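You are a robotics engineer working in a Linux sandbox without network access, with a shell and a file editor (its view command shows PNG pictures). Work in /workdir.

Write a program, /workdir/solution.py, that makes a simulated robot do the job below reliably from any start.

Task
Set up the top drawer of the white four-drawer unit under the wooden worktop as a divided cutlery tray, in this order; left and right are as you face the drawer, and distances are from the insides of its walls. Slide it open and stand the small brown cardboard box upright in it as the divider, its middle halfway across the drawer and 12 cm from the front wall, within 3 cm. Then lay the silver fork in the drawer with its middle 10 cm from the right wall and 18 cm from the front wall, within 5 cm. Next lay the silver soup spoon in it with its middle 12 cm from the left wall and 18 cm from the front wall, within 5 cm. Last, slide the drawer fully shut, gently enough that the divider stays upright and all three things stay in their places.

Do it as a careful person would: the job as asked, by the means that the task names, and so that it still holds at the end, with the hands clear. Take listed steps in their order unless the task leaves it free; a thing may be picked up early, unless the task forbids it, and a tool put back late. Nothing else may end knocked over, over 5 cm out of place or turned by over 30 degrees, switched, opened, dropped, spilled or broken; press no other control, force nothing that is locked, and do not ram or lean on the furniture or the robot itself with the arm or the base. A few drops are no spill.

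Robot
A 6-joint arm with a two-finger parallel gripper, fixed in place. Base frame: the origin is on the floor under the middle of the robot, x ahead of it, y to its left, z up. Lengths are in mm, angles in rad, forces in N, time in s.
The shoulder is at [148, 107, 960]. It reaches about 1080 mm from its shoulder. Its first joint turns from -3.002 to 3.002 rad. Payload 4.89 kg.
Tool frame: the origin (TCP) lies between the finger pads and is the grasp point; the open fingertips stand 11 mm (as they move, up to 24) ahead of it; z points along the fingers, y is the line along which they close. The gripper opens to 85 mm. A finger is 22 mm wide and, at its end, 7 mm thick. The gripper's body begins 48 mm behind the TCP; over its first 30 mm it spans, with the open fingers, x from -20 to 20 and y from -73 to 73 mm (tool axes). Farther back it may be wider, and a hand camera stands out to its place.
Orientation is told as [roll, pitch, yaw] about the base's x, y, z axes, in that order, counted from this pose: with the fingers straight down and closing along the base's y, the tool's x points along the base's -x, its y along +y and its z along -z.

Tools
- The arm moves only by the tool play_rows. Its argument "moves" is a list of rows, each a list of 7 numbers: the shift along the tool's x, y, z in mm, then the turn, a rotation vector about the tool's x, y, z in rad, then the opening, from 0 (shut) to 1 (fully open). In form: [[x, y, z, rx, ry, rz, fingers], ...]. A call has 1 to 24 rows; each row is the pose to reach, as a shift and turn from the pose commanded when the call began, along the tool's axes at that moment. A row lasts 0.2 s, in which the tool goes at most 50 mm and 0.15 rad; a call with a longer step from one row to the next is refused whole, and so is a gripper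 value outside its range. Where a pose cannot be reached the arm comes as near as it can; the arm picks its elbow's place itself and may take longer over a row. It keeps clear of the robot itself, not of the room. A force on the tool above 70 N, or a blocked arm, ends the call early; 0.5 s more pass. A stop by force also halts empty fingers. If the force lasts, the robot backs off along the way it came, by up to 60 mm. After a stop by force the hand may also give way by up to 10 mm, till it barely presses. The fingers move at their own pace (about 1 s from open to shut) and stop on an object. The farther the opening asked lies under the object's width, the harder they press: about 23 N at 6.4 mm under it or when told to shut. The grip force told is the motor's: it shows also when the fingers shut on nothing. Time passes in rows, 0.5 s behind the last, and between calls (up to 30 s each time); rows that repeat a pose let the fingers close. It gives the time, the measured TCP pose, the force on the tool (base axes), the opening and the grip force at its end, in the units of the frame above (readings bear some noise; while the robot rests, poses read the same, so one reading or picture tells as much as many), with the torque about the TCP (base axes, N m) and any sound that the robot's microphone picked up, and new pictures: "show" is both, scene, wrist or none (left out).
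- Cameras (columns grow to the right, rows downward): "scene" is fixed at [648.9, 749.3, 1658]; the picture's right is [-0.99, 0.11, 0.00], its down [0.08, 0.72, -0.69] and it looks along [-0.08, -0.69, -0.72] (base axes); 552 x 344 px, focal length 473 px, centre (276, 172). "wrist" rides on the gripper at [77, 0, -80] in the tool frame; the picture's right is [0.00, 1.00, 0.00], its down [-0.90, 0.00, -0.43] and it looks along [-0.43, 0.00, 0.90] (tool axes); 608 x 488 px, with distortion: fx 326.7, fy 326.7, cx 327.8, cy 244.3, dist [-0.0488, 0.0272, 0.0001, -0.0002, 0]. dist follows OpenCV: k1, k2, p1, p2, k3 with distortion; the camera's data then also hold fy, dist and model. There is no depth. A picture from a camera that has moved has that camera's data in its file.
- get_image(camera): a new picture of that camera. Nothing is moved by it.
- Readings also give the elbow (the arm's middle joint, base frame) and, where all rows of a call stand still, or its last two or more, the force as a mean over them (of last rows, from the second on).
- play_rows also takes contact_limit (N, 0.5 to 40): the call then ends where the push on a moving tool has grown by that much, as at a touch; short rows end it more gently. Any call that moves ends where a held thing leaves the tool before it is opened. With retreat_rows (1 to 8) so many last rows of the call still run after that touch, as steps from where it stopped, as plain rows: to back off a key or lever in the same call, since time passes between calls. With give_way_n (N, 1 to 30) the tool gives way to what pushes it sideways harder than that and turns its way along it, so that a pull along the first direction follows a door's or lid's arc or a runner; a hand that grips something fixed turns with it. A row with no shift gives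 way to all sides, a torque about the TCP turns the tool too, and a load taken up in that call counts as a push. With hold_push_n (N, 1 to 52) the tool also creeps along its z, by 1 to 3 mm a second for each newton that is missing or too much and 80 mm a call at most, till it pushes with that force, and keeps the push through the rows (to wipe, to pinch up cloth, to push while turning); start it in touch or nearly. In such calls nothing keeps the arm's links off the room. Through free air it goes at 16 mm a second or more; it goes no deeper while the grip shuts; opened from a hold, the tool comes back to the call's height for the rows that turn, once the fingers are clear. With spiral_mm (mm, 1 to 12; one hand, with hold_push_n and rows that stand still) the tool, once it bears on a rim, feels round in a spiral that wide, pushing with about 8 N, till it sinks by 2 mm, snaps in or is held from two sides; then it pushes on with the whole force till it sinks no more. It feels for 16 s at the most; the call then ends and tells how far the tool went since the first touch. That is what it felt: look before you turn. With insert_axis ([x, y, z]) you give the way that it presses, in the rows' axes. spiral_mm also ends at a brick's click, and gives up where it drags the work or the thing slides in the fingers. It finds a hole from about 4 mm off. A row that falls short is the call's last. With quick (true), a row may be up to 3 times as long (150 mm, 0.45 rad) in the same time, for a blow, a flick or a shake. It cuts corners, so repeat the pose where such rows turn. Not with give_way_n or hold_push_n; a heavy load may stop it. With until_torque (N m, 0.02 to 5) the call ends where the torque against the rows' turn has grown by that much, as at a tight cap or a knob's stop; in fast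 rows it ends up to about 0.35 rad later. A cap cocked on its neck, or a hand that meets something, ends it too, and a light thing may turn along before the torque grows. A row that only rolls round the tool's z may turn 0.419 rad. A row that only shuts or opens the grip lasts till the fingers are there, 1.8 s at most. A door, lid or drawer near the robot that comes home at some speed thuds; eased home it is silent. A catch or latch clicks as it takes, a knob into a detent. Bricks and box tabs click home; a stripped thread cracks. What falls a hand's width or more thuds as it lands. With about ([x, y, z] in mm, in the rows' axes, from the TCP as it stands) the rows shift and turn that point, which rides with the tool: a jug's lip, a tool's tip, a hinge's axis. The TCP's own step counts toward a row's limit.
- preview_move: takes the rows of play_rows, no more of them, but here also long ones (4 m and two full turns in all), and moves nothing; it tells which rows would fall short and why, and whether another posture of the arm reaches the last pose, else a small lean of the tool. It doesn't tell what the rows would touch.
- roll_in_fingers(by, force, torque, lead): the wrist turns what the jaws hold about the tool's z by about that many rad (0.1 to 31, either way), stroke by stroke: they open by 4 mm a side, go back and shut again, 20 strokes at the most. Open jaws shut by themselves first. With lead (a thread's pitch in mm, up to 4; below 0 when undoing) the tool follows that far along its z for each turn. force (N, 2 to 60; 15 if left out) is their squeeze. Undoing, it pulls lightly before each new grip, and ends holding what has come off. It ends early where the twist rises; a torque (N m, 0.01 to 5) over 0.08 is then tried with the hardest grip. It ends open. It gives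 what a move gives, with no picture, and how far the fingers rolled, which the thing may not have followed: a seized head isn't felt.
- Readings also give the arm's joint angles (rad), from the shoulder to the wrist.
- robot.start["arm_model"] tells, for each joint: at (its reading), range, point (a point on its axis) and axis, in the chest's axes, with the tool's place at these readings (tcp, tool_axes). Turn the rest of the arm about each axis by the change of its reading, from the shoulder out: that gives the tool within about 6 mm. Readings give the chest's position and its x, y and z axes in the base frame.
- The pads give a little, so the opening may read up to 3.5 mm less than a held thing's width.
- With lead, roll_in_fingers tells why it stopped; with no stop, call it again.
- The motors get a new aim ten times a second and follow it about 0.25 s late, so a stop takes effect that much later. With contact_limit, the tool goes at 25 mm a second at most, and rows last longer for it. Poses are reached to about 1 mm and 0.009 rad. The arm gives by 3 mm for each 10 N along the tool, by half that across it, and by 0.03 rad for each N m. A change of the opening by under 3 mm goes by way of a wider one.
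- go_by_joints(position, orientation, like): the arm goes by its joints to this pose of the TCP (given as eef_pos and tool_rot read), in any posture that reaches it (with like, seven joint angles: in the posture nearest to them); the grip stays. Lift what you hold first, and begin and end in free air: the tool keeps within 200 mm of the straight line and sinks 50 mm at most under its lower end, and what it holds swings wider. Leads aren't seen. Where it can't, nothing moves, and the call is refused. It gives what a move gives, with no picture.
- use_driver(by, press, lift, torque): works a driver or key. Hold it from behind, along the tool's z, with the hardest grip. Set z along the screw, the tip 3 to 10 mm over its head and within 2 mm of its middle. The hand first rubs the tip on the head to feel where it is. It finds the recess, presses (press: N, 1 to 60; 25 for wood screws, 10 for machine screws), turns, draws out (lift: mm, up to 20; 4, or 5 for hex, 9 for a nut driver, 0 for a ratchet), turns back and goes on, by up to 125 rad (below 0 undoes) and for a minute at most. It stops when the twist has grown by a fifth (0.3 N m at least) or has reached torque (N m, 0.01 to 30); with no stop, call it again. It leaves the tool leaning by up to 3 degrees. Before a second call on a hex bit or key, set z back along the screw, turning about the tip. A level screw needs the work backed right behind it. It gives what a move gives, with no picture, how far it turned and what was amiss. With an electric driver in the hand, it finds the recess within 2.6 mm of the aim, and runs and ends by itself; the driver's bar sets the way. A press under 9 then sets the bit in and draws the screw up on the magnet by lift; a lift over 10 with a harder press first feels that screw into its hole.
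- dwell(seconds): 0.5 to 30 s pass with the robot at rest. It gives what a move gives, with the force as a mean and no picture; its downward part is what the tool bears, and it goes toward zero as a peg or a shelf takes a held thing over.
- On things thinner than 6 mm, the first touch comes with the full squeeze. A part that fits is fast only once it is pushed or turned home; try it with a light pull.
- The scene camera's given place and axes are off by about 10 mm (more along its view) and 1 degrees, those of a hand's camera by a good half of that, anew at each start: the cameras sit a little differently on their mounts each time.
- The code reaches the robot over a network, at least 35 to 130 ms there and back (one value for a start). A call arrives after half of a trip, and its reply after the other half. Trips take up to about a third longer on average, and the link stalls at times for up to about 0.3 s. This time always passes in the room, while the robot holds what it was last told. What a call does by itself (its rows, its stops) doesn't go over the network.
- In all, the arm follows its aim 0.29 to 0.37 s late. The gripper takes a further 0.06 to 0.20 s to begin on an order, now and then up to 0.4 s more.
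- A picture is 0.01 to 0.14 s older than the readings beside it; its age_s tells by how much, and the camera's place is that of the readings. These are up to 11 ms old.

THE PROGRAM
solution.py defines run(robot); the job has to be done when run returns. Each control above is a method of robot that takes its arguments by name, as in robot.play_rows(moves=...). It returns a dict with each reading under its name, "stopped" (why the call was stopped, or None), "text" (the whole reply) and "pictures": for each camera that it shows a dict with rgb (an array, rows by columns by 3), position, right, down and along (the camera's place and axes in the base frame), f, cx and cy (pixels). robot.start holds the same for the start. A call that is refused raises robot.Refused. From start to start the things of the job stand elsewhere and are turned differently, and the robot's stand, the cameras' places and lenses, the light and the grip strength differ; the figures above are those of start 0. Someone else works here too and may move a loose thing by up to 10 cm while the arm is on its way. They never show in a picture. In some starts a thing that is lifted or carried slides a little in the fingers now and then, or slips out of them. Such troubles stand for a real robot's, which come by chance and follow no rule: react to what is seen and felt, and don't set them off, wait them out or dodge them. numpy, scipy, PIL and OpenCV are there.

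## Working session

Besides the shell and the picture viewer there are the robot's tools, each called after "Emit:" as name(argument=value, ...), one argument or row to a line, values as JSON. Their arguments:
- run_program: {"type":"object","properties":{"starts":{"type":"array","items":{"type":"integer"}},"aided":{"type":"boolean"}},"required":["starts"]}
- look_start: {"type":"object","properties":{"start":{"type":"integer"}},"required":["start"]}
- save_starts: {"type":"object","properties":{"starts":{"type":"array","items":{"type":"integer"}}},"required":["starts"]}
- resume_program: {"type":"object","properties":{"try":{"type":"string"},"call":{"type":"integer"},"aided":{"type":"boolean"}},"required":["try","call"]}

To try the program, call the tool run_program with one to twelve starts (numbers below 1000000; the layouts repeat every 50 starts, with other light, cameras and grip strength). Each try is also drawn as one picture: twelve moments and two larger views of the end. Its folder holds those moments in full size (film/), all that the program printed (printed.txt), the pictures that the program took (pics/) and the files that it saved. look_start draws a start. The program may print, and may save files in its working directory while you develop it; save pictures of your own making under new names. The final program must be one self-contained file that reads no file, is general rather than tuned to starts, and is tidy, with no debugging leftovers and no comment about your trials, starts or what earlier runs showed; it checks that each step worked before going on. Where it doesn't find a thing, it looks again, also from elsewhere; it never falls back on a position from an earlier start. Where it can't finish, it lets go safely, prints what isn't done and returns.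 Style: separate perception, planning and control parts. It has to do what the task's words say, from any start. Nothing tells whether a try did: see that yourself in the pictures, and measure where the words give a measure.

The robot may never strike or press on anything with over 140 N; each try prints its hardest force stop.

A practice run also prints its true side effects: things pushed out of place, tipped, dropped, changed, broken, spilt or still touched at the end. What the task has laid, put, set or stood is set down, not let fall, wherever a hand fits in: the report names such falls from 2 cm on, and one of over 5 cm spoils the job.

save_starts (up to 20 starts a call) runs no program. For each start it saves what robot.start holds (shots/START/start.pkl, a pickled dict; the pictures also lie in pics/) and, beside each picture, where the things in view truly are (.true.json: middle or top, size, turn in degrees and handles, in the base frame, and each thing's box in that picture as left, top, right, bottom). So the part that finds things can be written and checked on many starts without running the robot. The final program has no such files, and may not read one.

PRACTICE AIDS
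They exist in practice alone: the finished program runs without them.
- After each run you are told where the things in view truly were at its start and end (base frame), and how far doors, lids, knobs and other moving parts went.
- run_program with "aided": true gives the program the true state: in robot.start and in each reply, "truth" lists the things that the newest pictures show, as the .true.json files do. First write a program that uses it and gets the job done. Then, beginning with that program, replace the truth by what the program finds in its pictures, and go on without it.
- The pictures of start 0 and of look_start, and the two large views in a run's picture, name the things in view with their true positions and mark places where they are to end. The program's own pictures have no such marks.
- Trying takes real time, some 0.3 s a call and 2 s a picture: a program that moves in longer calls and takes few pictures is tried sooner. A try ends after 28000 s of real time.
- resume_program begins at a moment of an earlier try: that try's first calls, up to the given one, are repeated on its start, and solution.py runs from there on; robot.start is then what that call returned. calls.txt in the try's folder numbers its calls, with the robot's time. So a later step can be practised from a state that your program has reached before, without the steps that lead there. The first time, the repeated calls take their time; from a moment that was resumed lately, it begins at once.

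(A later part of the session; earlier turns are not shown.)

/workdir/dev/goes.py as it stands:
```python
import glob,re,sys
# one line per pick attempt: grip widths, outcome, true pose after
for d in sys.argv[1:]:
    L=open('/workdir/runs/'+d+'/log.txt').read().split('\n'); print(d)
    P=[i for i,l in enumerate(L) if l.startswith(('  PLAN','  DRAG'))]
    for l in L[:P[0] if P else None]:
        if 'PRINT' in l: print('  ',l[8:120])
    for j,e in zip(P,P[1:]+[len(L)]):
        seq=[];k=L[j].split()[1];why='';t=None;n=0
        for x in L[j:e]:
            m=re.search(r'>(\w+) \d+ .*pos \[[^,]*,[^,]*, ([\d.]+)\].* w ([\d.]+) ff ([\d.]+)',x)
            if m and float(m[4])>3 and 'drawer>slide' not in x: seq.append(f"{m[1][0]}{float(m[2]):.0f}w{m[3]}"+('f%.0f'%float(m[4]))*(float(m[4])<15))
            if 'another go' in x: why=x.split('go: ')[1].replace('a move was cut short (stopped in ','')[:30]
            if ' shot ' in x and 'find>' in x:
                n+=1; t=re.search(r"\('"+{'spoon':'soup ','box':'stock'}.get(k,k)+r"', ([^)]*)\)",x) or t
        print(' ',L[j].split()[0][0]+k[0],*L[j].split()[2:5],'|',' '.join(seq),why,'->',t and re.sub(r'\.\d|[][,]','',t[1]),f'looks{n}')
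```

```bash
cd /workdir && cat src/f_hand.py src/b_view.py src/c_furniture.py; cat dev/hook.py
```

```text
# ----------------------------------------------------------------------------------------------------------------
# Control: the hand
# ----------------------------------------------------------------------------------------------------------------

class Hand:
    """Moves the tool, works the fingers and takes pictures. Poses are given in its frame."""

    def __init__(self, robot):
        self.robot, self.reading, self.frame = robot, robot.start, Frame()
        self.opening = FULL_OPENING

    def pose_in(self, frame):
        rot = Rotation.from_euler("xyz", self.reading["tool_rot"]).as_matrix() @ FINGERS_DOWN
        return frame.local(self.reading["eef_pos"]), frame.axes.T @ rot

    @property
    def pos(self):
        return self.pose_in(self.frame)[0]

    @property
    def rot(self):
        return self.pose_in(self.frame)[1]

    @property
    def joints(self):
        return np.array(self.reading["joint angles"])[length(self.robot.start["arm_model"]["axis"]) > 0.5]

    @property
    def width(self):
        return self.reading["grip_width"]

    def picture(self, camera):
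        return self.robot.get_image(camera=camera)["pictures"][camera]

    def shot(self):
        return Shot(self.picture("wrist"), *self.pose_in(Frame()), self.width)

    def rows(self, poses):
        start, axes = self.pos, self.rot
        return [np.r_[(pos - start) @ axes, turn_vector(axes.T @ rot), self.opening / FULL_OPENING].tolist()
                for pos, rot in poses]

    def paced(self, path, step):
        """Of a path of closely set poses, one for each row of about so many mm."""
        places, axes = (np.array(part) for part in zip((self.pos, self.rot), *path))
        turns = length(turn_vector(inverse(axes[:-1]) @ axes[1:]))
        way = np.cumsum(np.maximum(length(np.diff(places, axis=0)) / step, turns / 0.11))
        marks = np.searchsorted(way, np.linspace(0, way[-1], int(way[-1]) + 2)[1:-1])
        return [path[mark] for mark in marks] + path[-1:]

    def can_set_out(self, path):
        """Whether the robot finds the beginning of a path clear of its own body."""
        return "robot's body" not in self.robot.preview_move(moves=self.rows(self.paced(path, 35.0)[:24]))["text"]

    def play(self, poses, **options):
        """Go through the poses, a row for each. Tells why the robot stopped early, if it did."""
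        for first in range(0, len(poses), 24):
            try:
                self.reading = self.robot.play_rows(moves=self.rows(poses[first:first + 24]), **options)
            except self.robot.Refused as refusal:
                raise Trouble(f"a move was refused ({refusal})") from None
            if self.reading["stopped"]:
                return self.reading["stopped"]
        return None

    def follow(self, path, step=35.0):
        """Go along a path, and check that its end is reached."""
        stopped, (pos, rot) = self.play(self.paced(path, step)), path[-1]
        if stopped:
            raise Trouble(f"a move was cut short ({stopped})")
        if length(self.pos - pos) > 10 or length(turn_vector(self.rot.T @ rot)) > 0.06:
            raise Trouble("the arm fell short of a pose")

    def straight(self, pos, rot=None, count=200):
        start, axes, shares = self.pos, self.rot, np.arange(1, count + 1) / count
        swing = np.zeros(3) if rot is None else turn_vector(axes.T @ rot)
        return [(start + (pos - start) * share, axes @ turn(swing * share)) for share in shares]

    def line(self, pos, rot=None, step=25.0):
        self.follow(self.straight(pos, rot), step)

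    def feel(self, pos, rot=None, force=3.0, step=5.0):
        """Go slowly towards a pose, till something is touched. Tells whether something was."""
        count = int(length(pos - self.pos) / step) + 1
        return self.play(self.straight(pos, rot, count), contact_limit=force) is not None

    def grip(self, opening):
        self.opening = float(opening)
        self.play([(self.pos, self.rot)])


# ----------------------------------------------------------------------------------------------------------------
# Perception: cameras
# ----------------------------------------------------------------------------------------------------------------

def finger_reach(opening):
    """How far the fingertips stand ahead of the TCP."""
    return np.interp(opening, [0, 25, 45, 65, FULL_OPENING], [24.0, 24.0, 21.6, 17.4, 11.0])


class View:
    """A picture with its camera, placed in a frame. The mount is a correction (shift, turn) of the camera's pose."""

    def __init__(self, picture, frame, mount=np.zeros(6)):
        self.rgb = np.ascontiguousarray(picture["rgb"], np.uint8)
        given = frame.axes.T @ np.stack([picture["right"], picture["down"], picture["along"]], 1)
        self.position = frame.local(picture["position"]) + given @ mount[:3]
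        self.axes = given @ turn(mount[3:])
        self.focal = np.array([picture["f"], picture.get("fy", picture["f"])])
        self.centre = np.array([picture["cx"], picture["cy"]]) - 0.5
        self.distortion = np.array(picture.get("dist", np.zeros(5)), float)
        self.free = np.ones(self.rgb.shape[:2], np.uint8)

    def hide_fingers(self, pos, rot, opening):
        """Mark the pixels that the hand itself covers."""
        inner, tip = opening / 2, finger_reach(opening)
        parts = [([-13, 13], [inner - 2, inner + 12], [-35, tip + 2]),
                 ([-13, 13], [inner, inner + 20], [-35, tip - 16]),
                 ([-21, 21], [inner - 3, inner + 32], [-50, tip - 42]),
                 ([-21, 21], [0, 80], [-60, -47])]
        for part, side in product(parts, (1, -1)):
            corners = pos + (np.array(list(product(*part))) * [1, side, 1]) @ rot.T
            cv2.fillConvexPoly(self.free, cv2.convexHull(self.project(corners).round().astype(np.int32)), 0)

    def distort(self, xy):
        k1, k2, p1, p2, k3 = self.distortion
        x, y = xy[..., 0], xy[..., 1]
        r2 = x * x + y * y
        gain = 1 + r2 * (k1 + r2 * (k2 + r2 * k3))
        return np.stack([x * gain + 2 * p1 * x * y + p2 * (r2 + 2 * x * x),
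                         y * gain + 2 * p2 * x * y + p1 * (r2 + 2 * y * y)], -1)

    def project(self, points):
        local = (np.asarray(points) - self.position) @ self.axes
        ideal = np.clip(local[..., :2] / np.maximum(local[..., 2:], 1e-3), -2.5, 2.5)
        return self.distort(ideal) * self.focal + self.centre

    def on_level(self, pixels, height):
        """Where the rays through these pixels meet a level plane."""
        seen = (np.asarray(pixels, float) - self.centre) / self.focal
        ideal = seen.copy()
        for _ in range(8):
            ideal += seen - self.distort(ideal)
        rays = np.concatenate([ideal, np.ones_like(ideal[..., :1])], -1) @ self.axes.T
        return self.position + rays * (height - self.position[2]) / np.minimum(rays[..., 2:], -1e-3)

    def sample(self, points):
        """The colours at a map of points, and which of these points are in sight."""
        pixels = self.project(points).astype(np.float32)
        colours = cv2.remap(self.rgb, pixels, None, cv2.INTER_LINEAR, borderMode=cv2.BORDER_REPLICATE)
        return colours.astype(np.float32), cv2.remap(self.free, pixels, None, cv2.INTER_NEAREST) > 0


def ramp(values, low, high):
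    return np.clip((values - low) / (high - low), 0, 1)


def blur(chart, cells):
    return cv2.GaussianBlur(np.float32(chart), (0, 0), cells)


def warmth(rgb):
    """Near zero for white, grey and steel; high for wood and brown card."""
    rgb = np.asarray(rgb, np.float32)
    return (rgb[..., 0] - rgb[..., 2]) / (rgb.sum(-1) + 30)


def wood_mask(rgb, seen):
    """The bright, warm parts of a picture or map, whatever its colour cast."""
    rgb = blur(rgb, 1.2)
    warm, lit = warmth(rgb), seen & (rgb[..., 0] > 70)
    if not lit.any():
        return lit
    return lit & (warm > np.percentile(warm[lit], 93) - 0.11)


def peak_offset(before, peak, after):
    """Where a parabola through three samples has its top, counted from the middle one."""
    return 0.5 * (before - after) / min(before - 2 * peak + after, -1e-9)


def match_grain(first, second, patch=18, search=26, spacing=20):
    """Pairs of map cells at which two (grain, usable) maps show the same piece of wood."""
    (grain_a, usable_a), (grain_b, usable_b) = first, second
    rim, pairs = patch + search, []
    for row, col in product(*(range(rim, size - rim, spacing) for size in grain_a.shape)):
        if not (usable_a[row, col] and usable_b[row, col]):
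            continue
        scores = cv2.matchTemplate(grain_b[row - rim:row + rim + 1, col - rim:col + rim + 1],
                                   grain_a[row - patch:row + patch + 1, col - patch:col + patch + 1],
                                   cv2.TM_CCOEFF_NORMED)
        i, j = np.unravel_index(scores.argmax(), scores.shape)
        if scores[i, j] > 0.6 and 0 < min(i, j) and max(i, j) < 2 * search:
            pairs.append([(row, col), (row + i - search + peak_offset(*scores[i - 1:i + 2, j]),
                                       col + j - search + peak_offset(*scores[i, j - 1:j + 2]))])
    return np.array(pairs).reshape(-1, 2, 2)


def calibrate_mount(shots, frame):
    """The correction of the hand camera's pose under which the worktop's grain coincides in all shots, or None."""
    points = grid((X, -60, 480), (Y, -450, 330), 1.0) + WORKTOP_Z * UP
    views, maps, matches = [shot.view(frame) for shot in shots], [], []
    for view in views:
        rgb, seen = view.sample(points)
        light = np.log(rgb[..., 1] + 10)
        usable = cv2.erode(wood_mask(rgb, seen).astype(np.uint8), np.ones((31, 31), np.uint8), borderValue=0)
        maps.append((blur(light, 0.8) - blur(light, 5), usable))
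    for i, j in product(range(len(views)), repeat=2):
        cells = match_grain(maps[i], maps[j]) if i < j else []
        if len(cells) >= 6:
            places = points[0, 0] + cells @ [X, Y]
            matches.append((i, views[i].project(places[:, 0]), j, views[j].project(places[:, 1])))
    if len(matches) < 3:
        return None

    def gaps(mount):
        fixed = [View(shot.picture, frame, mount) for shot in shots]
        apart = [(fixed[i].on_level(a, WORKTOP_Z) - fixed[j].on_level(b, WORKTOP_Z))[:, :2] for i, a, j, b in matches]
        return np.r_[np.concatenate(apart).ravel(), mount / spread]

    spread = np.repeat([10.0, 0.02], 3)
    fit = least_squares(gaps, np.zeros(6), loss="soft_l1", f_scale=0.5, x_scale=spread)
    return fit.x if np.median(np.abs(fit.fun)) < 1.2 else None


@dataclass
class Shot:
    """A picture of the hand camera, with the tool's pose (base frame) and opening at the time."""
    picture: dict
    pos: np.ndarray
    rot: np.ndarray
    opening: float

    def view(self, frame, mount=np.zeros(6)):
        view = View(self.picture, frame, mount)
        view.hide_fingers(frame.local(self.pos), frame.axes.T @ self.rot, self.opening)
        return view


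# ----------------------------------------------------------------------------------------------------------------
# Perception: furniture
# ----------------------------------------------------------------------------------------------------------------

def wood_outline(view, points):
    """How steeply, at each of a map of points, a view turns to the worktop's orange, whatever its colour cast."""
    rgb, seen = view.sample(points)
    grey = np.percentile(np.diff(np.log(view.rgb + 20.0)), 75, axis=(0, 1))
    wood = ramp((grey - np.diff(np.log(rgb + 20))).min(-1), 0.03, 0.14)
    return np.dstack(np.gradient(blur(wood, 0.7))) * cv2.erode(np.float32(seen), None)[..., None]


def planned_outline(points):
    """The same for the worktop's plan, at points in the kitchen frame."""
    x, y = points[..., 0], points[..., 1]
    inside = np.min([x - WORKTOP_EDGE_X + WORKTOP_THICKNESS / 2, WORKTOP_DEPTH - x, WORKTOP_END_Y - y,
                     np.maximum(SINK_X - x, np.abs(y - SINK_Y + SINK_WIDTH / 2) - SINK_WIDTH / 2)], axis=0)
    return np.float32(np.dstack(np.gradient(ramp(inside, -35, 35))) * (y > SINK_Y - SINK_WIDTH - 100)[..., None])


def find_worktop(views):
    """A rough kitchen frame from views in the base frame, or None.

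    It is the one in which they best agree with the worktop's outline, of those with the robot in front of it.
    """
    step, span, reach, best = 20.0, 1200, 1400, (8.0, None)
    room, plan, origins = (grid((X, -size, size), (Y, -size, size), step) for size in (reach + span, span, reach))
    seen = sum(wood_outline(view, room + WORKTOP_Z * UP) for view in views)
    for angle in np.radians(np.arange(0, 360, 2)):
        turned = Frame(angle=angle)
        scores = cv2.matchTemplate(seen, planned_outline(turned.local(plan)), cv2.TM_CCORR)[:-1, :-1]
        scores *= turned.local(origins)[..., 0] > WORKING_PULL
        cell = np.unravel_index(scores.argmax(), scores.shape)
        if scores[cell] > best[0]:
            best = scores[cell], Frame(origins[cell], angle)
    return best[1]


def edge_points(view):
    """Points on the worktop's front edge, where the picture turns warm."""
    level = WORKTOP_Z - WORKTOP_THICKNESS * (view.position[0] < WORKTOP_EDGE_X)
    strip = grid((Y, -450, 220), (X, -100, 100), 1.0)[::5] + level * UP
    rgb, seen = view.sample(strip)
    rise = np.gradient(blur(warmth(rgb), 1.5), axis=1)
    rise *= cv2.erode(seen.astype(np.uint8), np.ones((1, 31), np.uint8), borderValue=0)
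    return strip[np.arange(len(strip)), rise.argmax(1)][rise.max(1) > 0.01]


def square_to_edge(views, frame):
    """The frame turned and shifted onto the line that most points of the worktop's front edge lie on, or None."""
    x, y, _ = np.concatenate([edge_points(view) for view in views]).T
    slopes, offsets = np.arange(-0.08, 0.08, 0.003), np.arange(-150, 150, 3.0)
    counts = np.array([np.histogram(x - slope * y, offsets)[0] for slope in slopes])
    row, cell = np.unravel_index(counts.argmax(), counts.shape)
    slope, offset = slopes[row], offsets[cell] + 1.5
    for band in (5, 4, 3):
        near = np.abs(x - offset - slope * y) < band
        if near.sum() < 20:
            return None
        slope, offset = np.polyfit(y[near], x[near], 1)
    return frame.moved((offset - WORKTOP_EDGE_X) * X, -np.arctan(slope))


def stripe_shift(view, lines, across, width, sign):
    """How far beside these lines their bright (sign 1) or dark (sign -1) stripes are seen, or None."""
    shifts, flank, inner, contrasts = np.arange(-100, 101), int(width / 2 + 3), max(int(width / 2 - 2), 0), []
    for start, end in lines:
        rgb, seen = view.sample(np.linspace(start, end, 60)[:, None] + np.outer(shifts, across))
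        light = np.ma.median(np.ma.array(sign * np.log(rgb.mean(-1) + 10), mask=~seen), axis=0).filled(np.nan)
        inside = np.min([np.roll(light, step) for step in range(-inner, inner + 1)], axis=0)
        outside = np.maximum(np.roll(light, flank), np.roll(light, -flank))
        contrasts.append(np.nan_to_num(inside - outside)[flank:-flank])
    contrast = np.sqrt(np.prod(np.maximum(contrasts, 0), axis=0) ** (2 / len(lines)))
    if contrast.max() < 0.1:
        return None
    return shifts[flank:-flank][contrast.argmax()]


def find_drawer_front(view):
    """How far to the left the shut drawer's middle is, from the seams beside its front, or None."""
    seams = [([PANEL_X - PANEL_THICKNESS / 2, y, 620], [PANEL_X - PANEL_THICKNESS / 2, y, PANEL_TOP_Z - 16])
             for y in (PANEL_WIDTH / 2 + 2, -PANEL_WIDTH / 2 - 2)]
    return stripe_shift(view, seams, Y, 3, -1)


def measure_pull(view, pulled):
    """How far the drawer is pulled out, from its front panel's top edge and the rims of its sides, or None."""
    rims = [([FRONT_WALL_X - pulled, y, RIM_Z], [WORKTOP_EDGE_X - 20, y, RIM_Z])
            for y in np.array([1, -1]) * (INNER_WIDTH + WALL_THICKNESS) / 2]
    edge = [[PANEL_X - pulled, y, PANEL_TOP_Z] for y in (INNER_WIDTH / 2, -INNER_WIDTH / 2)]
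    aside, inward = stripe_shift(view, rims, Y, WALL_THICKNESS, 1), stripe_shift(view, [edge], X, PANEL_THICKNESS, 1)
    return None if aside is None or inward is None or abs(aside) > 8 else pulled - inward




# ---- development hook ----
import pickle as _pickle, time as _time, traceback as _tb
_job_run, _Job = run, Job
_S = dict(truth=None, job=None, frame=None, shots=[], log=[])
_NAMES = {'stock cube box': BOX, 'fork': FORK, 'soup spoon': SPOON}
def _log(*a):
    _S['log'].append(' '.join(map(str, a)))
def _r(v): return np.round(v, 1).tolist()
def _true_frame(ts):
    D = [t for t in ts if t['name'] == 'top drawer'][0]
    a = -unit(np.array(D['axis'], float))
    return Frame(np.array([*D['handles'][0][:2], 0.]) + a * D['now'], np.round(bearing(a) / (np.pi / 4)) * np.pi / 4)
def _where():
    return '>'.join(f.name for f in _tb.extract_stack() if f.name in vars(_Job))
class _Spy:
    def __init__(self, robot):
        self.robot, self.start, self.Refused, self.n = robot, robot.start, robot.Refused, 0
    def play_rows(self, **k):
        self.n += 1
        f = _S['job'].hand.frame; h = _S['job'].hand
        if MODE == 'drop' and 'carry' in _where() and _S['kind'] in _S['drops'] and h.pos[0] > 0:
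            xs = [(h.pos + h.rot @ m[:3])[0] for m in k['moves']]
            at = [i for i, x in enumerate(xs) if x < _S['drops'][_S['kind']]]
            if at:
                mv = [list(m) for m in k['moves']][:at[0] + 4]
                for m in mv[at[0]:]: m[6] = (h.width + 14) / 85
                _log('  DROP', _S['kind'].name, round(_S['drops'].pop(_S['kind'])))
                self.robot.play_rows(moves=mv); h.reading = self.robot.play_rows(moves=[[0.] * 7])
                raise Trouble('dropped')
        r = self.robot.play_rows(**k)
        extra = [l for l in r['text'].split('\n') if not l.startswith(('time', 'eef', 'tool_rot', 'force:', 'moment', 'grip_w', 'finger_f', 'joint', 'elbow', 'chest', 'pictures', 'mean f', 'stopped'))]
        _log(self.n, r['time'], _where(), len(k['moves']), k.get('contact_limit', ''), 'pos', _r(f.local(r['eef_pos'])), 'F', _r(np.array(r['force']) @ f.axes), 'w', r['grip_width'], 'ff', r['finger_force'], (r['stopped'] or '')[:110], extra or '')
        return r
    def preview_move(self, **k):
        self.n += 1
        try: r = self.robot.preview_move(**k)
        except self.Refused as e:
            _log('  PREVIEW refused', _where(), str(e)[:150]); raise
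        if 'fall short' in r['text']: _log('  PREVIEW', _where(), len(k['moves']), r['text'][:200])
        return r
    def get_image(self, **k):
        self.n += 1
        r = self.robot.get_image(**k); h = _S['job'].hand; pic = dict(r['pictures'][k['camera']])
        _S['truth'] = r.get('truth'); _S.setdefault('by_id', {})[id(r['pictures'][k['camera']])] = r.get('truth')
        _S.setdefault('keep', []).append(r); _S.setdefault('index', {})[id(r['pictures'][k['camera']])] = len(_S['shots'])
        pic['png'] = cv2.imencode('.png', np.asarray(pic.pop('rgb'), np.uint8))[1]
        _S['shots'].append(dict(n=self.n, cam=k['camera'], pic=pic, pose=h.pose_in(Frame()), width=h.width, truth=r.get('truth'), where=_where(),
                                frame=(h.frame.origin, h.frame.angle), mount=_S['job'].mount, pulled=_S['job'].kitchen.pulled))
        _log(self.n, 'shot', len(_S['shots']) - 1, k['camera'], _where(), [(t['name'][:5], _r(h.frame.local(t['centre'])), round(np.degrees(wrap(np.radians(t['yaw']) - h.frame.angle))), t['tilt']) for t in r.get('truth') or [] if t['name'] in _NAMES])
        return r
class Job(_Job):
    def __init__(self, robot):
        super().__init__(robot); _S['job'] = self
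    def use_frame(self, frame):
        super().use_frame(frame)
        if _S['frame'] is not None:
            _log('FRAME error', _r(_S['frame'].local(frame.origin)), round(np.degrees(wrap(frame.angle - _S['frame'].angle)), 2), 'mount', _r(self.mount[:3]), np.round(np.degrees(self.mount[3:]), 2).tolist())
    def notice(self, shot, half_hidden=None):
        ts = _S['by_id'].get(id(shot.picture)); f = self.hand.frame
        seen = super().notice(shot, half_hidden)
        _log('  SEEN', [(k.name, _r(t.centre), round(np.degrees(bearing(t.axes[:, 0]))), round(t.height * (-1 if t.axes[2, 2] < -.5 else 1)), *['?'][t.sure:]) for k, t in seen.items()])
        for t in ts or []:
            e = seen.get(_NAMES.get(t['name']))
            if e:
                _log('  ERR', e.kind.name, _S['index'][id(shot.picture)], round(length(f.local(t['centre']) - e.centre)),
                     round(abs(np.degrees(wrap(np.radians(t['yaw']) - f.angle - bearing(e.axes[:, 0]), np.pi * (1 + (e.kind is not BOX)))))), t['tilt'], round(np.degrees(np.arccos(np.clip(e.axes[2, 2], -1, 1)))))
        return seen
    def move(self, t):
        if MODE == 'drag' and _S.setdefault('dragged', []).count(t.kind) < 2:
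            _S['dragged'].append(t.kind); self.make_room(t); raise Trouble('dragged')
        return super().move(t)
    def make_room(self, t):
        d = self.planner.drag
        def spy(j, th):
            r = d(j, th)
            if r: _log('  DRAG', t.kind.name, _r(t.centre), round(np.degrees(t.bearing)), 'by', _r(r[1].pos - r[0].pos), 'lean', round(np.degrees(np.arccos(-r[0].rot[2, 2]))), 'at', _r(r[0].pos))
            return r
        self.planner.drag = spy
        try: return super().make_room(t)
        finally: del self.planner.drag
    def take(self, t, pick, wary):
        y = pick.rot[:, 1]; _S['kind'] = t.kind
        _log('  PLAN', t.kind.name, f"lean{np.degrees(np.arccos(min(1,-pick.rot[2,2]))):.0f} roll{np.degrees(np.arcsin(abs(y[2]))):.0f} skew{np.degrees(np.arcsin(abs(unit(flat(y))@t.lengthwise))):.0f} w{pick.opening:.0f}", 'pick', _r(pick.pos), 'wary', wary)
        return super().take(t, pick, wary)
    def set_down(self, place, goal):
        _log('  PLACE', _r(place.pos), 'goal', _r(goal.centre), round(np.degrees(goal.bearing)), round(goal.height))
        return super().set_down(place, goal)
_print = print
def print(*a):
    _log('  PRINT', *a)
    if 'another go' not in a[0]: _print(*a)
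def run(robot):
    if robot.start.get('truth'):
        _S['frame'] = _true_frame(robot.start['truth'])
    t0 = _time.process_time()
    rs = np.random.RandomState(int(robot.start['pictures']['scene']['position'][0] * 100) % 100000)
    _S['drops'] = {k: rs.uniform(-50, 90) for k in KINDS}
    try:
        _job_run(_Spy(robot))
        if MODE == 'reopen':
            job = _S['job']; job.open_drawer(); job.find(KINDS)
    finally:
        _log('cpu', round(_time.process_time() - t0))
        open('log.txt', 'w').write('\n'.join(_S['log']) + '\n')
        _pickle.dump(_S['shots'], open('shots.pkl', 'wb'))
```

```bash
cd /workdir && python dev/goes.py runs/033_start341; grep -n -E "shot|SEEN|ERR|PRINT|PLAN|PLACE" runs/033_start341/log.txt | cut -c1-260 | sed -n 20,200p
```

```text
24:  ERR spoon 3 1 0 0 0
25:  SEEN [('fork', [78.4, -44.1, 921.0], -176, 22)]
26:  ERR fork 4 3 1 0 0
27:  SEEN [('box', [95.9, -179.8, 946.0], -91, 72), ('spoon', [196.1, -225.6, 919.0], -109, 18), ('fork', [76.4, -44.2, 921.0], -175, 22)]
28:  ERR box 5 1 1 0 0
29:  ERR fork 5 1 0 0 0
30:  ERR spoon 5 2 0 0 0
31:  SEEN [('box', [95.4, -179.8, 946.0], -91, 72), ('spoon', [197.0, -224.5, 919.0], -109, 18), ('fork', [78.0, -45.1, 921.0], -175, 22)]
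32:  ERR box 6 1 1 0 0
33:  ERR fork 6 3 0 0 0
34:  ERR spoon 6 1 0 0 0
42:32 76.6 open_drawer>look_into_drawer>shots_from>face>travel 23  pos [-147.0, 2.0, 1105.3] F [-0.6, 0.1, 0.1] w 85.2 ff 0.0  
43:33 shot 8 wrist open_drawer>look_into_drawer>shots_from [('stock', [94.6, -179.3, 946.0], -90, 0), ('fork', [75.6, -44.2, 921.0], -175, 0), ('soup ', [195.7, -223.9, 919.0], -109, 0)]
45:  PLAN box lean0 roll0 skew0 w58 pick [95.4, -179.8, 956.0] wary True
47:37 shot 9 wrist put_away>have_a_go>move>move>take>take [('stock', [94.6, -179.3, 946.0], -90, 0), ('fork', [75.6, -44.2, 921.0], -175, 0), ('soup ', [195.7, -223.9, 919.0], -109, 0)]
49:39 shot 10 wrist put_away>have_a_go>move>move>take>take [('stock', [94.6, -179.3, 946.0], -90, 0), ('fork', [75.6, -44.2, 921.0], -175, 0), ('soup ', [195.7, -223.9, 919.0], -109, 0)]
53:  PLACE [-182.8, 0.0, 806.0] goal [-182.8, 0.0, 796.0] 0 72
59:50 110.7 put_away>have_a_go>find>search>shots_from>face>travel 4  pos [-150.2, 1.3, 971.2] F [-1.2, 0.9, 0.9] w 85.2 ff 0.0  
60:51 shot 11 wrist put_away>have_a_go>find>search>shots_from [('stock', [-183.8, 0.5, 795.0], 0, 0), ('fork', [75.6, -44.2, 921.0], -175, 0), ('soup ', [195.7, -223.9, 919.0], -109, 0)]
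61:  SEEN [('box', [-183.1, 0.8, 796.0], 0, 72)]
62:  ERR box 11 1 0 0 0
64:  PLAN fork lean0 roll0 skew0 w43 pick [78.0, -45.1, 934.0] wary True
66:55 shot 12 wrist put_away>have_a_go>move>move>take>take [('stock', [-183.8, 0.5, 795.0], 0, 0), ('fork', [83.4, -105.8, 921.0], -168, 0), ('soup ', [195.7, -223.9, 919.0], -109, 0)]
67:  PRINT The fork needs another go: it is no longer where it was.
68:57 120.9 put_away>have_a_go>find>search>shots_from>face>travel 15  pos [75.6, -11.8, 1097.2] F [-0.1, -0.4, 0.1] w 85.2 ff 0.1  
69:58 shot 13 wrist put_away>have_a_go>find>search>shots_from [('stock', [-183.8, 0.5, 795.0], 0, 0), ('fork', [83.4, -105.8, 921.0], -168, 0), ('soup ', [195.7, -223.9, 919.0], -109, 0)]
70:  SEEN [('fork', [86.7, -105.1, 921.0], -168, 22), ('box', [-180.7, -0.1, 796.0], -1, 72)]
71:  ERR box 13 3 1 0 0
72:  ERR fork 13 3 0 0 0
74:  PLAN fork lean0 roll0 skew0 w43 pick [86.7, -105.1, 934.0] wary True
76:62 shot 14 wrist put_away>have_a_go>move>move>take>take [('stock', [-183.8, 0.5, 795.0], 0, 0), ('fork', [83.4, -105.8, 921.0], -168, 0), ('soup ', [195.7, -223.9, 919.0], -109, 0)]
78:64 shot 15 wrist put_away>have_a_go>move>move>take>take [('stock', [-183.8, 0.5, 795.0], 0, 0), ('fork', [83.4, -105.8, 921.0], -168, 0), ('soup ', [195.7, -223.9, 919.0], -109, 0)]
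83:  PRINT The fork needs another go: it isn't properly in the fingers.
86:72 147.6 put_away>have_a_go>find>search>shots_from>face>travel 3  pos [44.6, -103.6, 1094.3] F [-0.1, 0.4, -0.2] w 84.5 ff 0.1  
87:73 shot 16 wrist put_away>have_a_go>find>search>shots_from [('stock', [-183.8, 0.5, 795.0], 0, 0), ('fork', [91.9, -104.3, 921.0], -168, 0), ('soup ', [195.7, -223.9, 919.0], -109, 0)]
88:  SEEN [('fork', [95.0, -103.9, 921.0], -168, 22)]
89:  ERR fork 16 3 0 0 0
90:75 152.5 put_away>have_a_go>find>search>shots_from>face>travel 10  pos [-226.0, 18.2, 968.8] F [0.4, -0.8, 0.2] w 84.5 ff 0.0  
91:76 shot 17 wrist put_away>have_a_go>find>search>shots_from [('stock', [-183.8, 0.5, 795.0], 0, 0), ('fork', [91.9, -104.3, 921.0], -168, 0), ('soup ', [195.7, -223.9, 919.0], -109, 0)]
92:  SEEN [('box', [-185.0, -0.1, 796.0], 0, 72)]
93:  ERR box 17 2 0 0 0
95:  PLAN fork lean0 roll0 skew0 w43 pick [95.0, -103.9, 934.0] wary True
97:80 shot 18 wrist put_away>have_a_go>move>move>take>take [('stock', [-183.8, 0.5, 795.0], 0, 0), ('fork', [91.9, -104.3, 921.0], -168, 0), ('soup ', [195.7, -223.9, 919.0], -109, 0)]
99:82 shot 19 wrist put_away>have_a_go>move>move>take>take [('stock', [-183.8, 0.5, 795.0], 0, 0), ('fork', [91.9, -104.3, 921.0], -168, 0), ('soup ', [195.7, -223.9, 919.0], -109, 0)]
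105:  PLACE [-122.8, -123.0, 784.0] goal [-122.8, -123.0, 771.0] 180 22
108:  PRINT The fork needs another go: it isn't properly in the fingers.
111:94 192.8 put_away>have_a_go>find>search>shots_from>face>travel 15  pos [-122.9, -166.4, 943.6] F [-0.4, -0.1, 1.5] w 85.3 ff 0.1  
112:95 shot 20 wrist put_away>have_a_go>find>search>shots_from [('stock', [-183.8, 0.5, 795.0], 0, 0), ('fork', [-123.1, -122.6, 770.0], 180, 0), ('soup ', [195.7, -223.9, 919.0], -109, 0)]
113:  SEEN [('box', [-183.0, -0.1, 796.0], 1, 72), ('fork', [-120.8, -125.0, 771.0], 179, 22)]
114:  ERR box 20 1 1 0 0
115:  ERR fork 20 4 1 0 0
117:  PLAN fork lean0 roll0 skew0 w43 pick [-120.8, -125.0, 784.0] wary True
119:99 shot 21 wrist put_away>have_a_go>move>move>take>take [('stock', [-183.8, 0.5, 795.0], 0, 0), ('fork', [-123.1, -122.6, 770.0], 180, 0), ('soup ', [195.7, -223.9, 919.0], -109, 0)]
121:101 shot 22 wrist put_away>have_a_go>move>move>take>take [('stock', [-183.8, 0.5, 795.0], 0, 0), ('fork', [-123.1, -122.6, 770.0], 180, 0), ('soup ', [195.7, -223.9, 919.0], -109, 0)]
127:  PLACE [-122.8, -123.0, 784.0] goal [-122.8, -123.0, 771.0] 180 22
129:  PRINT The fork needs another go: it isn't properly in the fingers.
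132:112 230.3 put_away>have_a_go>find>search>shots_from>face>travel 15  pos [-123.0, -81.3, 943.7] F [-0.4, 0.1, 0.4] w 85.1 ff 0.0  
133:113 shot 23 wrist put_away>have_a_go>find>search>shots_from [('stock', [-183.8, 0.5, 795.0], 0, 0), ('fork', [-87.8, -124.0, 770.0], -179, 0), ('soup ', [195.7, -223.9, 919.0], -109, 0)]
134:  SEEN [('box', [-182.5, -1.0, 796.0], 0, 72), ('fork', [-84.2, -122.8, 771.0], -179, 22)]
135:  ERR box 23 2 0 0 0
136:  ERR fork 23 4 0 0 0
138:  PLAN fork lean0 roll0 skew0 w43 pick [-84.2, -122.8, 784.0] wary True
140:117 shot 24 wrist put_away>have_a_go>move>move>take>take [('stock', [-183.8, 0.5, 795.0], 0, 0), ('fork', [-87.8, -124.0, 770.0], -179, 0), ('soup ', [195.7, -223.9, 919.0], -109, 0)]
142:119 shot 25 wrist put_away>have_a_go>move>move>take>take [('stock', [-183.8, 0.5, 795.0], 0, 0), ('fork', [-87.8, -124.0, 770.0], -179, 0), ('soup ', [195.7, -223.9, 919.0], -109, 0)]
147:  PRINT The fork needs another go: a move was cut short (stopped in row 17: the held thing left the tool; the commanded pose is now the measured one).
150:127 261.5 put_away>have_a_go>find>search>shots_from>face>travel 20  pos [-100.6, -96.0, 946.3] F [-0.1, -0.5, -1.1] w 85.0 ff 0.0  
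151:128 shot 26 wrist put_away>have_a_go>find>search>shots_from [('stock', [-183.8, 0.5, 795.0], 0, 0), ('fork', [-76.4, -102.8, 768.0], -178, 99), ('soup ', [195.7, -223.9, 919.0], -109, 0)]
152:  SEEN []
153:130 265.8 put_away>have_a_go>find>search>shots_from>face>travel 5  pos [-140.9, 13.7, 1015.0] F [0.8, 0.3, -0.6] w 85.0 ff 0.1  
154:131 shot 27 wrist put_away>have_a_go>find>search>shots_from [('stock', [-183.8, 0.5, 795.0], 0, 0), ('fork', [-76.4, -102.8, 768.0], -178, 99), ('soup ', [195.7, -223.9, 919.0], -109, 0)]
155:  SEEN [('box', [-183.0, 1.0, 796.0], 0, 72)]
156:  ERR box 27 1 0 0 0
157:133 271.5 put_away>have_a_go>find>search>shots_from>face>travel 11  pos [112.3, -175.2, 1164.0] F [-0.2, 0.6, 0.3] w 85.0 ff 0.1  
158:134 shot 28 wrist put_away>have_a_go>find>search>shots_from [('stock', [-183.8, 0.5, 795.0], 0, 0), ('fork', [-76.4, -102.8, 768.0], -178, 99), ('soup ', [195.7, -223.9, 919.0], -109, 0)]
159:  SEEN [('spoon', [196.2, -224.6, 919.0], -109, 18)]
160:  ERR spoon 28 1 0 0 0
161:136 275.8 put_away>have_a_go>find>search>shots_from>face>travel 4  pos [223.0, -262.4, 1154.8] F [-0.4, 0.3, 0.1] w 85.0 ff 0.0  
162:137 shot 29 wrist put_away>have_a_go>find>search>shots_from [('stock', [-183.8, 0.5, 795.0], 0, 0), ('fork', [-76.4, -102.8, 768.0], -178, 99), ('soup ', [195.7, -223.9, 919.0], -109, 0)]
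163:  SEEN [('spoon', [197.1, -223.3, 919.0], -109, 18)]
164:  ERR spoon 29 1 0 0 0
165:139 280.8 put_away>have_a_go>find>search>shots_from>face>travel 11  pos [116.2, 94.9, 1163.6] F [0.1, -0.1, -0.4] w 85.0 ff 0.0  
166:140 shot 30 wrist put_away>have_a_go>find>search>shots_from [('stock', [-183.8, 0.5, 795.0], 0, 0), ('fork', [-76.4, -102.8, 768.0], -178, 99), ('soup ', [195.7, -223.9, 919.0], -109, 0)]
167:  SEEN [('spoon', [199.8, -211.4, 919.0], -109, 18)]
168:  ERR spoon 30 13 0 0 0
169:142 288.1 put_away>have_a_go>find>search>shots_from>face>travel 24  pos [-110.2, -117.7, 952.2] F [-0.1, -0.3, 0.2] w 85.0 ff 0.1  
170:143 289.0 put_away>have_a_go>find>search>shots_from>face>travel 1  pos [-125.5, -124.2, 944.6] F [0.1, 0.6, 0.6] w 85.0 ff 0.1  
171:144 shot 31 wrist put_away>have_a_go>find>search>shots_from [('stock', [-183.8, 0.5, 795.0], 0, 0), ('fork', [-76.4, -102.8, 768.0], -178, 99), ('soup ', [195.7, -223.9, 919.0], -109, 0)]
172:  SEEN [('box', [-184.5, 0.0, 796.0], 1, 72)]
173:  ERR box 31 1 1 0 0
174:146 293.9 put_away>have_a_go>find>search>shots_from>face>travel 5  pos [-193.7, 17.2, 1003.4] F [0.4, -0.2, 1.2] w 85.0 ff 0.0  
175:147 shot 32 wrist put_away>have_a_go>find>search>shots_from [('stock', [-183.8, 0.5, 795.0], 0, 0), ('fork', [-76.4, -102.8, 768.0], -178, 99), ('soup ', [195.7, -223.9, 919.0], -109, 0)]
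176:  SEEN [('box', [-182.9, 0.5, 796.0], 0, 72), ('fork', [-7.1, -105.4, 771.0], -2, 22)]
177:  ERR box 32 1 0 0 0
178:  ERR fork 32 69 176 99 0
180:  PLAN fork lean30 roll0 skew0 w43 pick [-26.8, -104.8, 786.3] wary True
182:151 shot 33 wrist put_away>have_a_go>move>move>take>take [('stock', [-183.8, 0.5, 795.0], 0, 0), ('fork', [-76.4, -102.8, 768.0], -178, 99), ('soup ', [195.7, -223.9, 919.0], -109, 0)]
183:  PRINT The fork needs another go: it is no longer where it was.
185:154 304.4 put_away>have_a_go>find>search>shots_from>face>travel 3  pos [-85.2, -105.9, 932.0] F [-0.7, 0.0, 0.5] w 85.3 ff 0.1  
186:155 shot 34 wrist put_away>have_a_go>find>search>shots_from [('stock', [-183.8, 0.5, 795.0], 0, 0), ('fork', [-76.4, -102.8, 768.0], -178, 99), ('soup ', [195.7, -223.9, 919.0], -109, 0)]
187:  SEEN []
188:157 308.4 put_away>have_a_go>find>search>shots_from>face>travel 6  pos [-192.2, 17.4, 1004.4] F [-1.6, -0.4, -0.6] w 85.3 ff 0.0  
189:158 shot 35 wrist put_away>have_a_go>find>search>shots_from [('stock', [-183.8, 0.5, 795.0], 0, 0), ('fork', [-76.4, -102.8, 768.0], -178, 99), ('soup ', [195.7, -223.9, 919.0], -109, 0)]
190:  SEEN [('box', [-181.9, 0.5, 796.0], -1, 72)]
191:  ERR box 35 2 1 0 0
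192:160 314.4 put_away>have_a_go>find>search>shots_from>face>travel 12  pos [73.0, -189.8, 1153.3] F [0.4, -0.0, -0.1] w 85.3 ff 0.1  
193:161 shot 36 wrist put_away>have_a_go>find>search>shots_from [('stock', [-183.8, 0.5, 795.0], 0, 0), ('fork', [-76.4, -102.8, 768.0], -178, 99), ('soup ', [195.7, -223.9, 919.0], -109, 0)]
194:  SEEN [('spoon', [197.3, -223.5, 919.0], -110, 18)]
195:  ERR spoon 36 2 1 0 0
196:163 320.9 put_away>have_a_go>find>search>shots_from>face>travel 15  pos [192.9, -215.4, 1141.0] F [0.6, 0.2, -0.3] w 85.3 ff 0.1  
197:164 shot 37 wrist put_away>have_a_go>find>search>shots_from [('stock', [-183.8, 0.5, 795.0], 0, 0), ('fork', [-76.4, -102.8, 768.0], -178, 99), ('soup ', [195.7, -223.9, 919.0], -109, 0)]
198:  SEEN [('spoon', [196.9, -224.4, 919.0], -109, 18)]
199:  ERR spoon 37 1 0 0 0
200:166 327.1 put_away>have_a_go>find>search>shots_from>face>travel 11  pos [43.1, 114.3, 1139.3] F [-1.1, 0.7, 0.4] w 85.3 ff 0.0  
201:167 shot 38 wrist put_away>have_a_go>find>search>shots_from [('stock', [-183.8, 0.5, 795.0], 0, 0), ('fork', [-76.4, -102.8, 768.0], -178, 99), ('soup ', [195.7, -223.9, 919.0], -109, 0)]
202:  SEEN []
203:169 332.3 put_away>have_a_go>find>search>shots_from>face>travel 11  pos [-85.4, -111.2, 930.0] F [1.0, 0.1, -0.4] w 85.3 ff 0.0  
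204:170 shot 39 wrist put_away>have_a_go>find>search>shots_from [('stock', [-183.8, 0.5, 795.0], 0, 0), ('fork', [-76.4, -102.8, 768.0], -178, 99), ('soup ', [195.7, -223.9, 919.0], -109, 0)]
205:  SEEN [('fork', [-2.2, -109.8, 771.0], -7, 22)]
206:  ERR fork 39 75 171 99 0
207:172 336.5 put_away>have_a_go>find>search>shots_from>face>travel 7  pos [-273.6, 30.9, 947.2] F [-0.4, 0.8, 0.6] w 85.3 ff 0.0  
208:173 shot 40 wrist put_away>have_a_go>find>search>shots_from [('stock', [-183.8, 0.5, 795.0], 0, 0), ('fork', [-76.4, -102.8, 768.0], -178, 99), ('soup ', [195.7, -223.9, 919.0], -109, 0)]
209:  SEEN [('box', [-182.9, 0.5, 796.0], -1, 72)]
210:  ERR box 40 1 1 0 0
212:  PLAN fork lean30 roll0 skew12 w49 pick [-21.7, -106.8, 786.3] wary False
221:  PLACE [-142.6, -123.0, 786.3] goal [-122.8, -123.0, 771.0] 0 22
227:191 381.1 put_away>have_a_go>find>search>shots_from>face>travel 7  pos [-169.8, -104.6, 942.0] F [0.3, 0.3, 0.4] w 85.2 ff 0.1  
228:192 shot 41 wrist put_away>have_a_go>find>search>shots_from [('stock', [-183.8, 0.5, 795.0], 0, 0), ('fork', [-197.4, -120.4, 768.0], -174, 99), ('soup ', [195.7, -223.9, 919.0], -109, 0)]
229:  SEEN []
230:194 385.8 put_away>have_a_go>find>search>shots_from>face>travel 4  pos [-191.7, 15.8, 1005.0] F [-0.2, 1.1, 0.8] w 85.2 ff 0.1  
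231:195 shot 42 wrist put_away>have_a_go>find>search>shots_from [('stock', [-183.8, 0.5, 795.0], 0, 0), ('fork', [-197.4, -120.4, 768.0], -174, 99), ('soup ', [195.7, -223.9, 919.0], -109, 0)]
232:  SEEN [('box', [-182.5, 0.8, 796.0], -1, 72), ('fork', [-230.1, -126.5, 771.0], -175, 22)]
233:  ERR box 42 2 1 0 0
234:  ERR fork 42 33 1 99 0
236:  PLAN fork lean10 roll0 skew0 w43 pick [-229.6, -126.5, 785.5] wary True
238:199 shot 43 wrist put_away>have_a_go>move>move>take>take [('stock', [-183.8, 0.5, 795.0], 0, 0), ('fork', [-197.4, -120.4, 768.0], -174, 99), ('soup ', [195.7, -223.9, 919.0], -109, 0)]
239:  PRINT The fork needs another go: it is no longer where it was.
241:202 397.3 put_away>have_a_go>find>search>shots_from>face>travel 6  pos [-200.7, -184.2, 936.3] F [-0.2, 0.2, -0.3] w 85.2 ff 0.1  
242:203 shot 44 wrist put_away>have_a_go>find>search>shots_from [('stock', [-183.8, 0.5, 795.0], 0, 0), ('fork', [-197.4, -120.4, 768.0], -174, 99), ('soup ', [195.7, -223.9, 919.0], -109, 0)]
243:  SEEN [('box', [-183.7, -0.4, 796.0], -3, 72), ('fork', [-197.1, -124.2, 771.0], -178, 22)]
244:  ERR box 44 1 3 0 0
245:  ERR fork 44 5 3 99 0
247:  PLAN fork lean0 roll0 skew0 w43 pick [-197.1, -124.2, 784.0] wary True
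249:207 shot 45 wrist put_away>have_a_go>move>move>take>take [('stock', [-183.8, 0.5, 795.0], 0, 0), ('fork', [-197.4, -120.4, 768.0], -174, 99), ('soup ', [195.7, -223.9, 919.0], -109, 0)]
250:  PRINT The fork needs another go: it is no longer where it was.
252:210 410.1 put_away>have_a_go>find>search>shots_from>face>travel 11  pos [-178.5, -78.0, 942.2] F [-0.3, 0.1, 0.6] w 85.3 ff 0.0  
253:211 shot 46 wrist put_away>have_a_go>find>search>shots_from [('stock', [-183.8, 0.5, 795.0], 0, 0), ('fork', [-197.4, -120.4, 768.0], -174, 99), ('soup ', [195.7, -223.9, 919.0], -109, 0)]
254:  SEEN [('box', [-182.8, 0.7, 796.0], 0, 72)]
255:  ERR box 46 1 0 0 0
256:213 415.2 put_away>have_a_go>find>search>shots_from>face>travel 6  pos [-95.9, 77.8, 1003.3] F [-0.3, 0.0, -0.2] w 85.3 ff 0.1  
257:214 shot 47 wrist put_away>have_a_go>find>search>shots_from [('stock', [-183.8, 0.5, 795.0], 0, 0), ('fork', [-197.4, -120.4, 768.0], -174, 99), ('soup ', [195.7, -223.9, 919.0], -109, 0)]
258:  SEEN [('box', [-182.8, 0.2, 796.0], 0, 72)]
259:  ERR box 47 2 0 0 0
260:216 421.6 put_away>have_a_go>find>search>shots_from>face>travel 10  pos [131.7, -109.1, 1154.9] F [0.5, 0.1, -0.3] w 85.3 ff 0.0  
261:217 shot 48 wrist put_away>have_a_go>find>search>shots_from [('stock', [-183.8, 0.5, 795.0], 0, 0), ('fork', [-197.4, -120.4, 768.0], -174, 99), ('soup ', [195.7, -223.9, 919.0], -109, 0)]
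262:  SEEN [('spoon', [196.1, -225.1, 919.0], -109, 18)]
263:  ERR spoon 48 1 0 0 0
264:219 427.1 put_away>have_a_go>find>search>shots_from>face>travel 6  pos [216.3, -172.1, 1141.7] F [-0.1, -1.2, 0.5] w 85.3 ff 0.1  
265:220 shot 49 wrist put_away>have_a_go>find>search>shots_from [('stock', [-183.8, 0.5, 795.0], 0, 0), ('fork', [-197.4, -120.4, 768.0], -174, 99), ('soup ', [195.7, -223.9, 919.0], -109, 0)]
266:  SEEN [('spoon', [196.9, -224.4, 919.0], -109, 18)]
267:  ERR spoon 49 1 0 0 0
268:222 433.8 put_away>have_a_go>find>search>shots_from>face>travel 10  pos [80.3, 144.1, 1144.9] F [-0.5, 0.5, -0.9] w 85.3 ff 0.0  
269:223 shot 50 wrist put_away>have_a_go>find>search>shots_from [('stock', [-183.8, 0.5, 795.0], 0, 0), ('fork', [-197.4, -120.4, 768.0], -174, 99), ('soup ', [195.7, -223.9, 919.0], -109, 0)]
270:  SEEN [('spoon', [196.1, -225.1, 919.0], -109, 18)]
271:  ERR spoon 50 1 0 0 0
272:225 441.5 put_away>have_a_go>find>search>shots_from>face>travel 16  pos [-164.9, -139.6, 945.0] F [-0.4, -0.2, 0.8] w 85.3 ff 0.1  
273:226 shot 51 wrist put_away>have_a_go>find>search>shots_from [('stock', [-183.8, 0.5, 795.0], 0, 0), ('fork', [-197.4, -120.4, 768.0], -174, 99), ('soup ', [195.7, -223.9, 919.0], -109, 0)]
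274:  SEEN [('box', [-184.5, -0.2, 796.0], 1, 72)]
275:  ERR box 51 1 1 0 0
276:228 447.1 put_away>have_a_go>find>search>shots_from>face>travel 6  pos [-83.8, 2.4, 1015.0] F [0.3, 0.1, 0.2] w 85.3 ff 0.2  
277:229 shot 52 wrist put_away>have_a_go>find>search>shots_from [('stock', [-183.8, 0.5, 795.0], 0, 0), ('fork', [-197.4, -120.4, 768.0], -174, 99), ('soup ', [195.7, -223.9, 919.0], -109, 0)]
278:  SEEN [('box', [-183.3, 0.0, 796.0], 0, 72)]
279:  ERR box 52 1 0 0 0
280:231 454.9 put_away>have_a_go>find>search>shots_from>face>travel 20  pos [131.1, -217.2, 1163.8] F [0.1, 0.1, -0.2] w 85.3 ff 0.1  
281:232 shot 53 wrist put_away>have_a_go>find>search>shots_from [('stock', [-183.8, 0.5, 795.0], 0, 0), ('fork', [-197.4, -120.4, 768.0], -174, 99), ('soup ', [195.7, -223.9, 919.0], -109, 0)]
282:  SEEN [('spoon', [196.3, -224.4, 919.0], -109, 18), ('box', [-182.6, -0.0, 796.0], -1, 72)]
283:  ERR box 53 2 1 0 0
284:  ERR spoon 53 1 0 0 0
285:234 461.0 put_away>have_a_go>find>search>shots_from>face>travel 6  pos [220.3, -240.1, 1154.4] F [-0.4, 0.3, 0.1] w 85.3 ff 0.1  
286:235 shot 54 wrist put_away>have_a_go>find>search>shots_from [('stock', [-183.8, 0.5, 795.0], 0, 0), ('fork', [-197.4, -120.4, 768.0], -174, 99), ('soup ', [195.7, -223.9, 919.0], -109, 0)]
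287:  SEEN [('spoon', [197.1, -224.0, 919.0], -109, 18)]
288:  ERR spoon 54 1 0 0 0Traceback (most recent call last):
  File "/workdir/dev/goes.py", line 4, in <module>
    L=open('/workdir/runs/'+d+'/log.txt').read().split('\n'); print(d)
      ~~~~^^^^^^^^^^^^^^^^^^^^^^^^^^^^^^^
FileNotFoundError: [Errno 2] No such file or directory: '/workdir/runs/runs/033_start341/log.txt'
```

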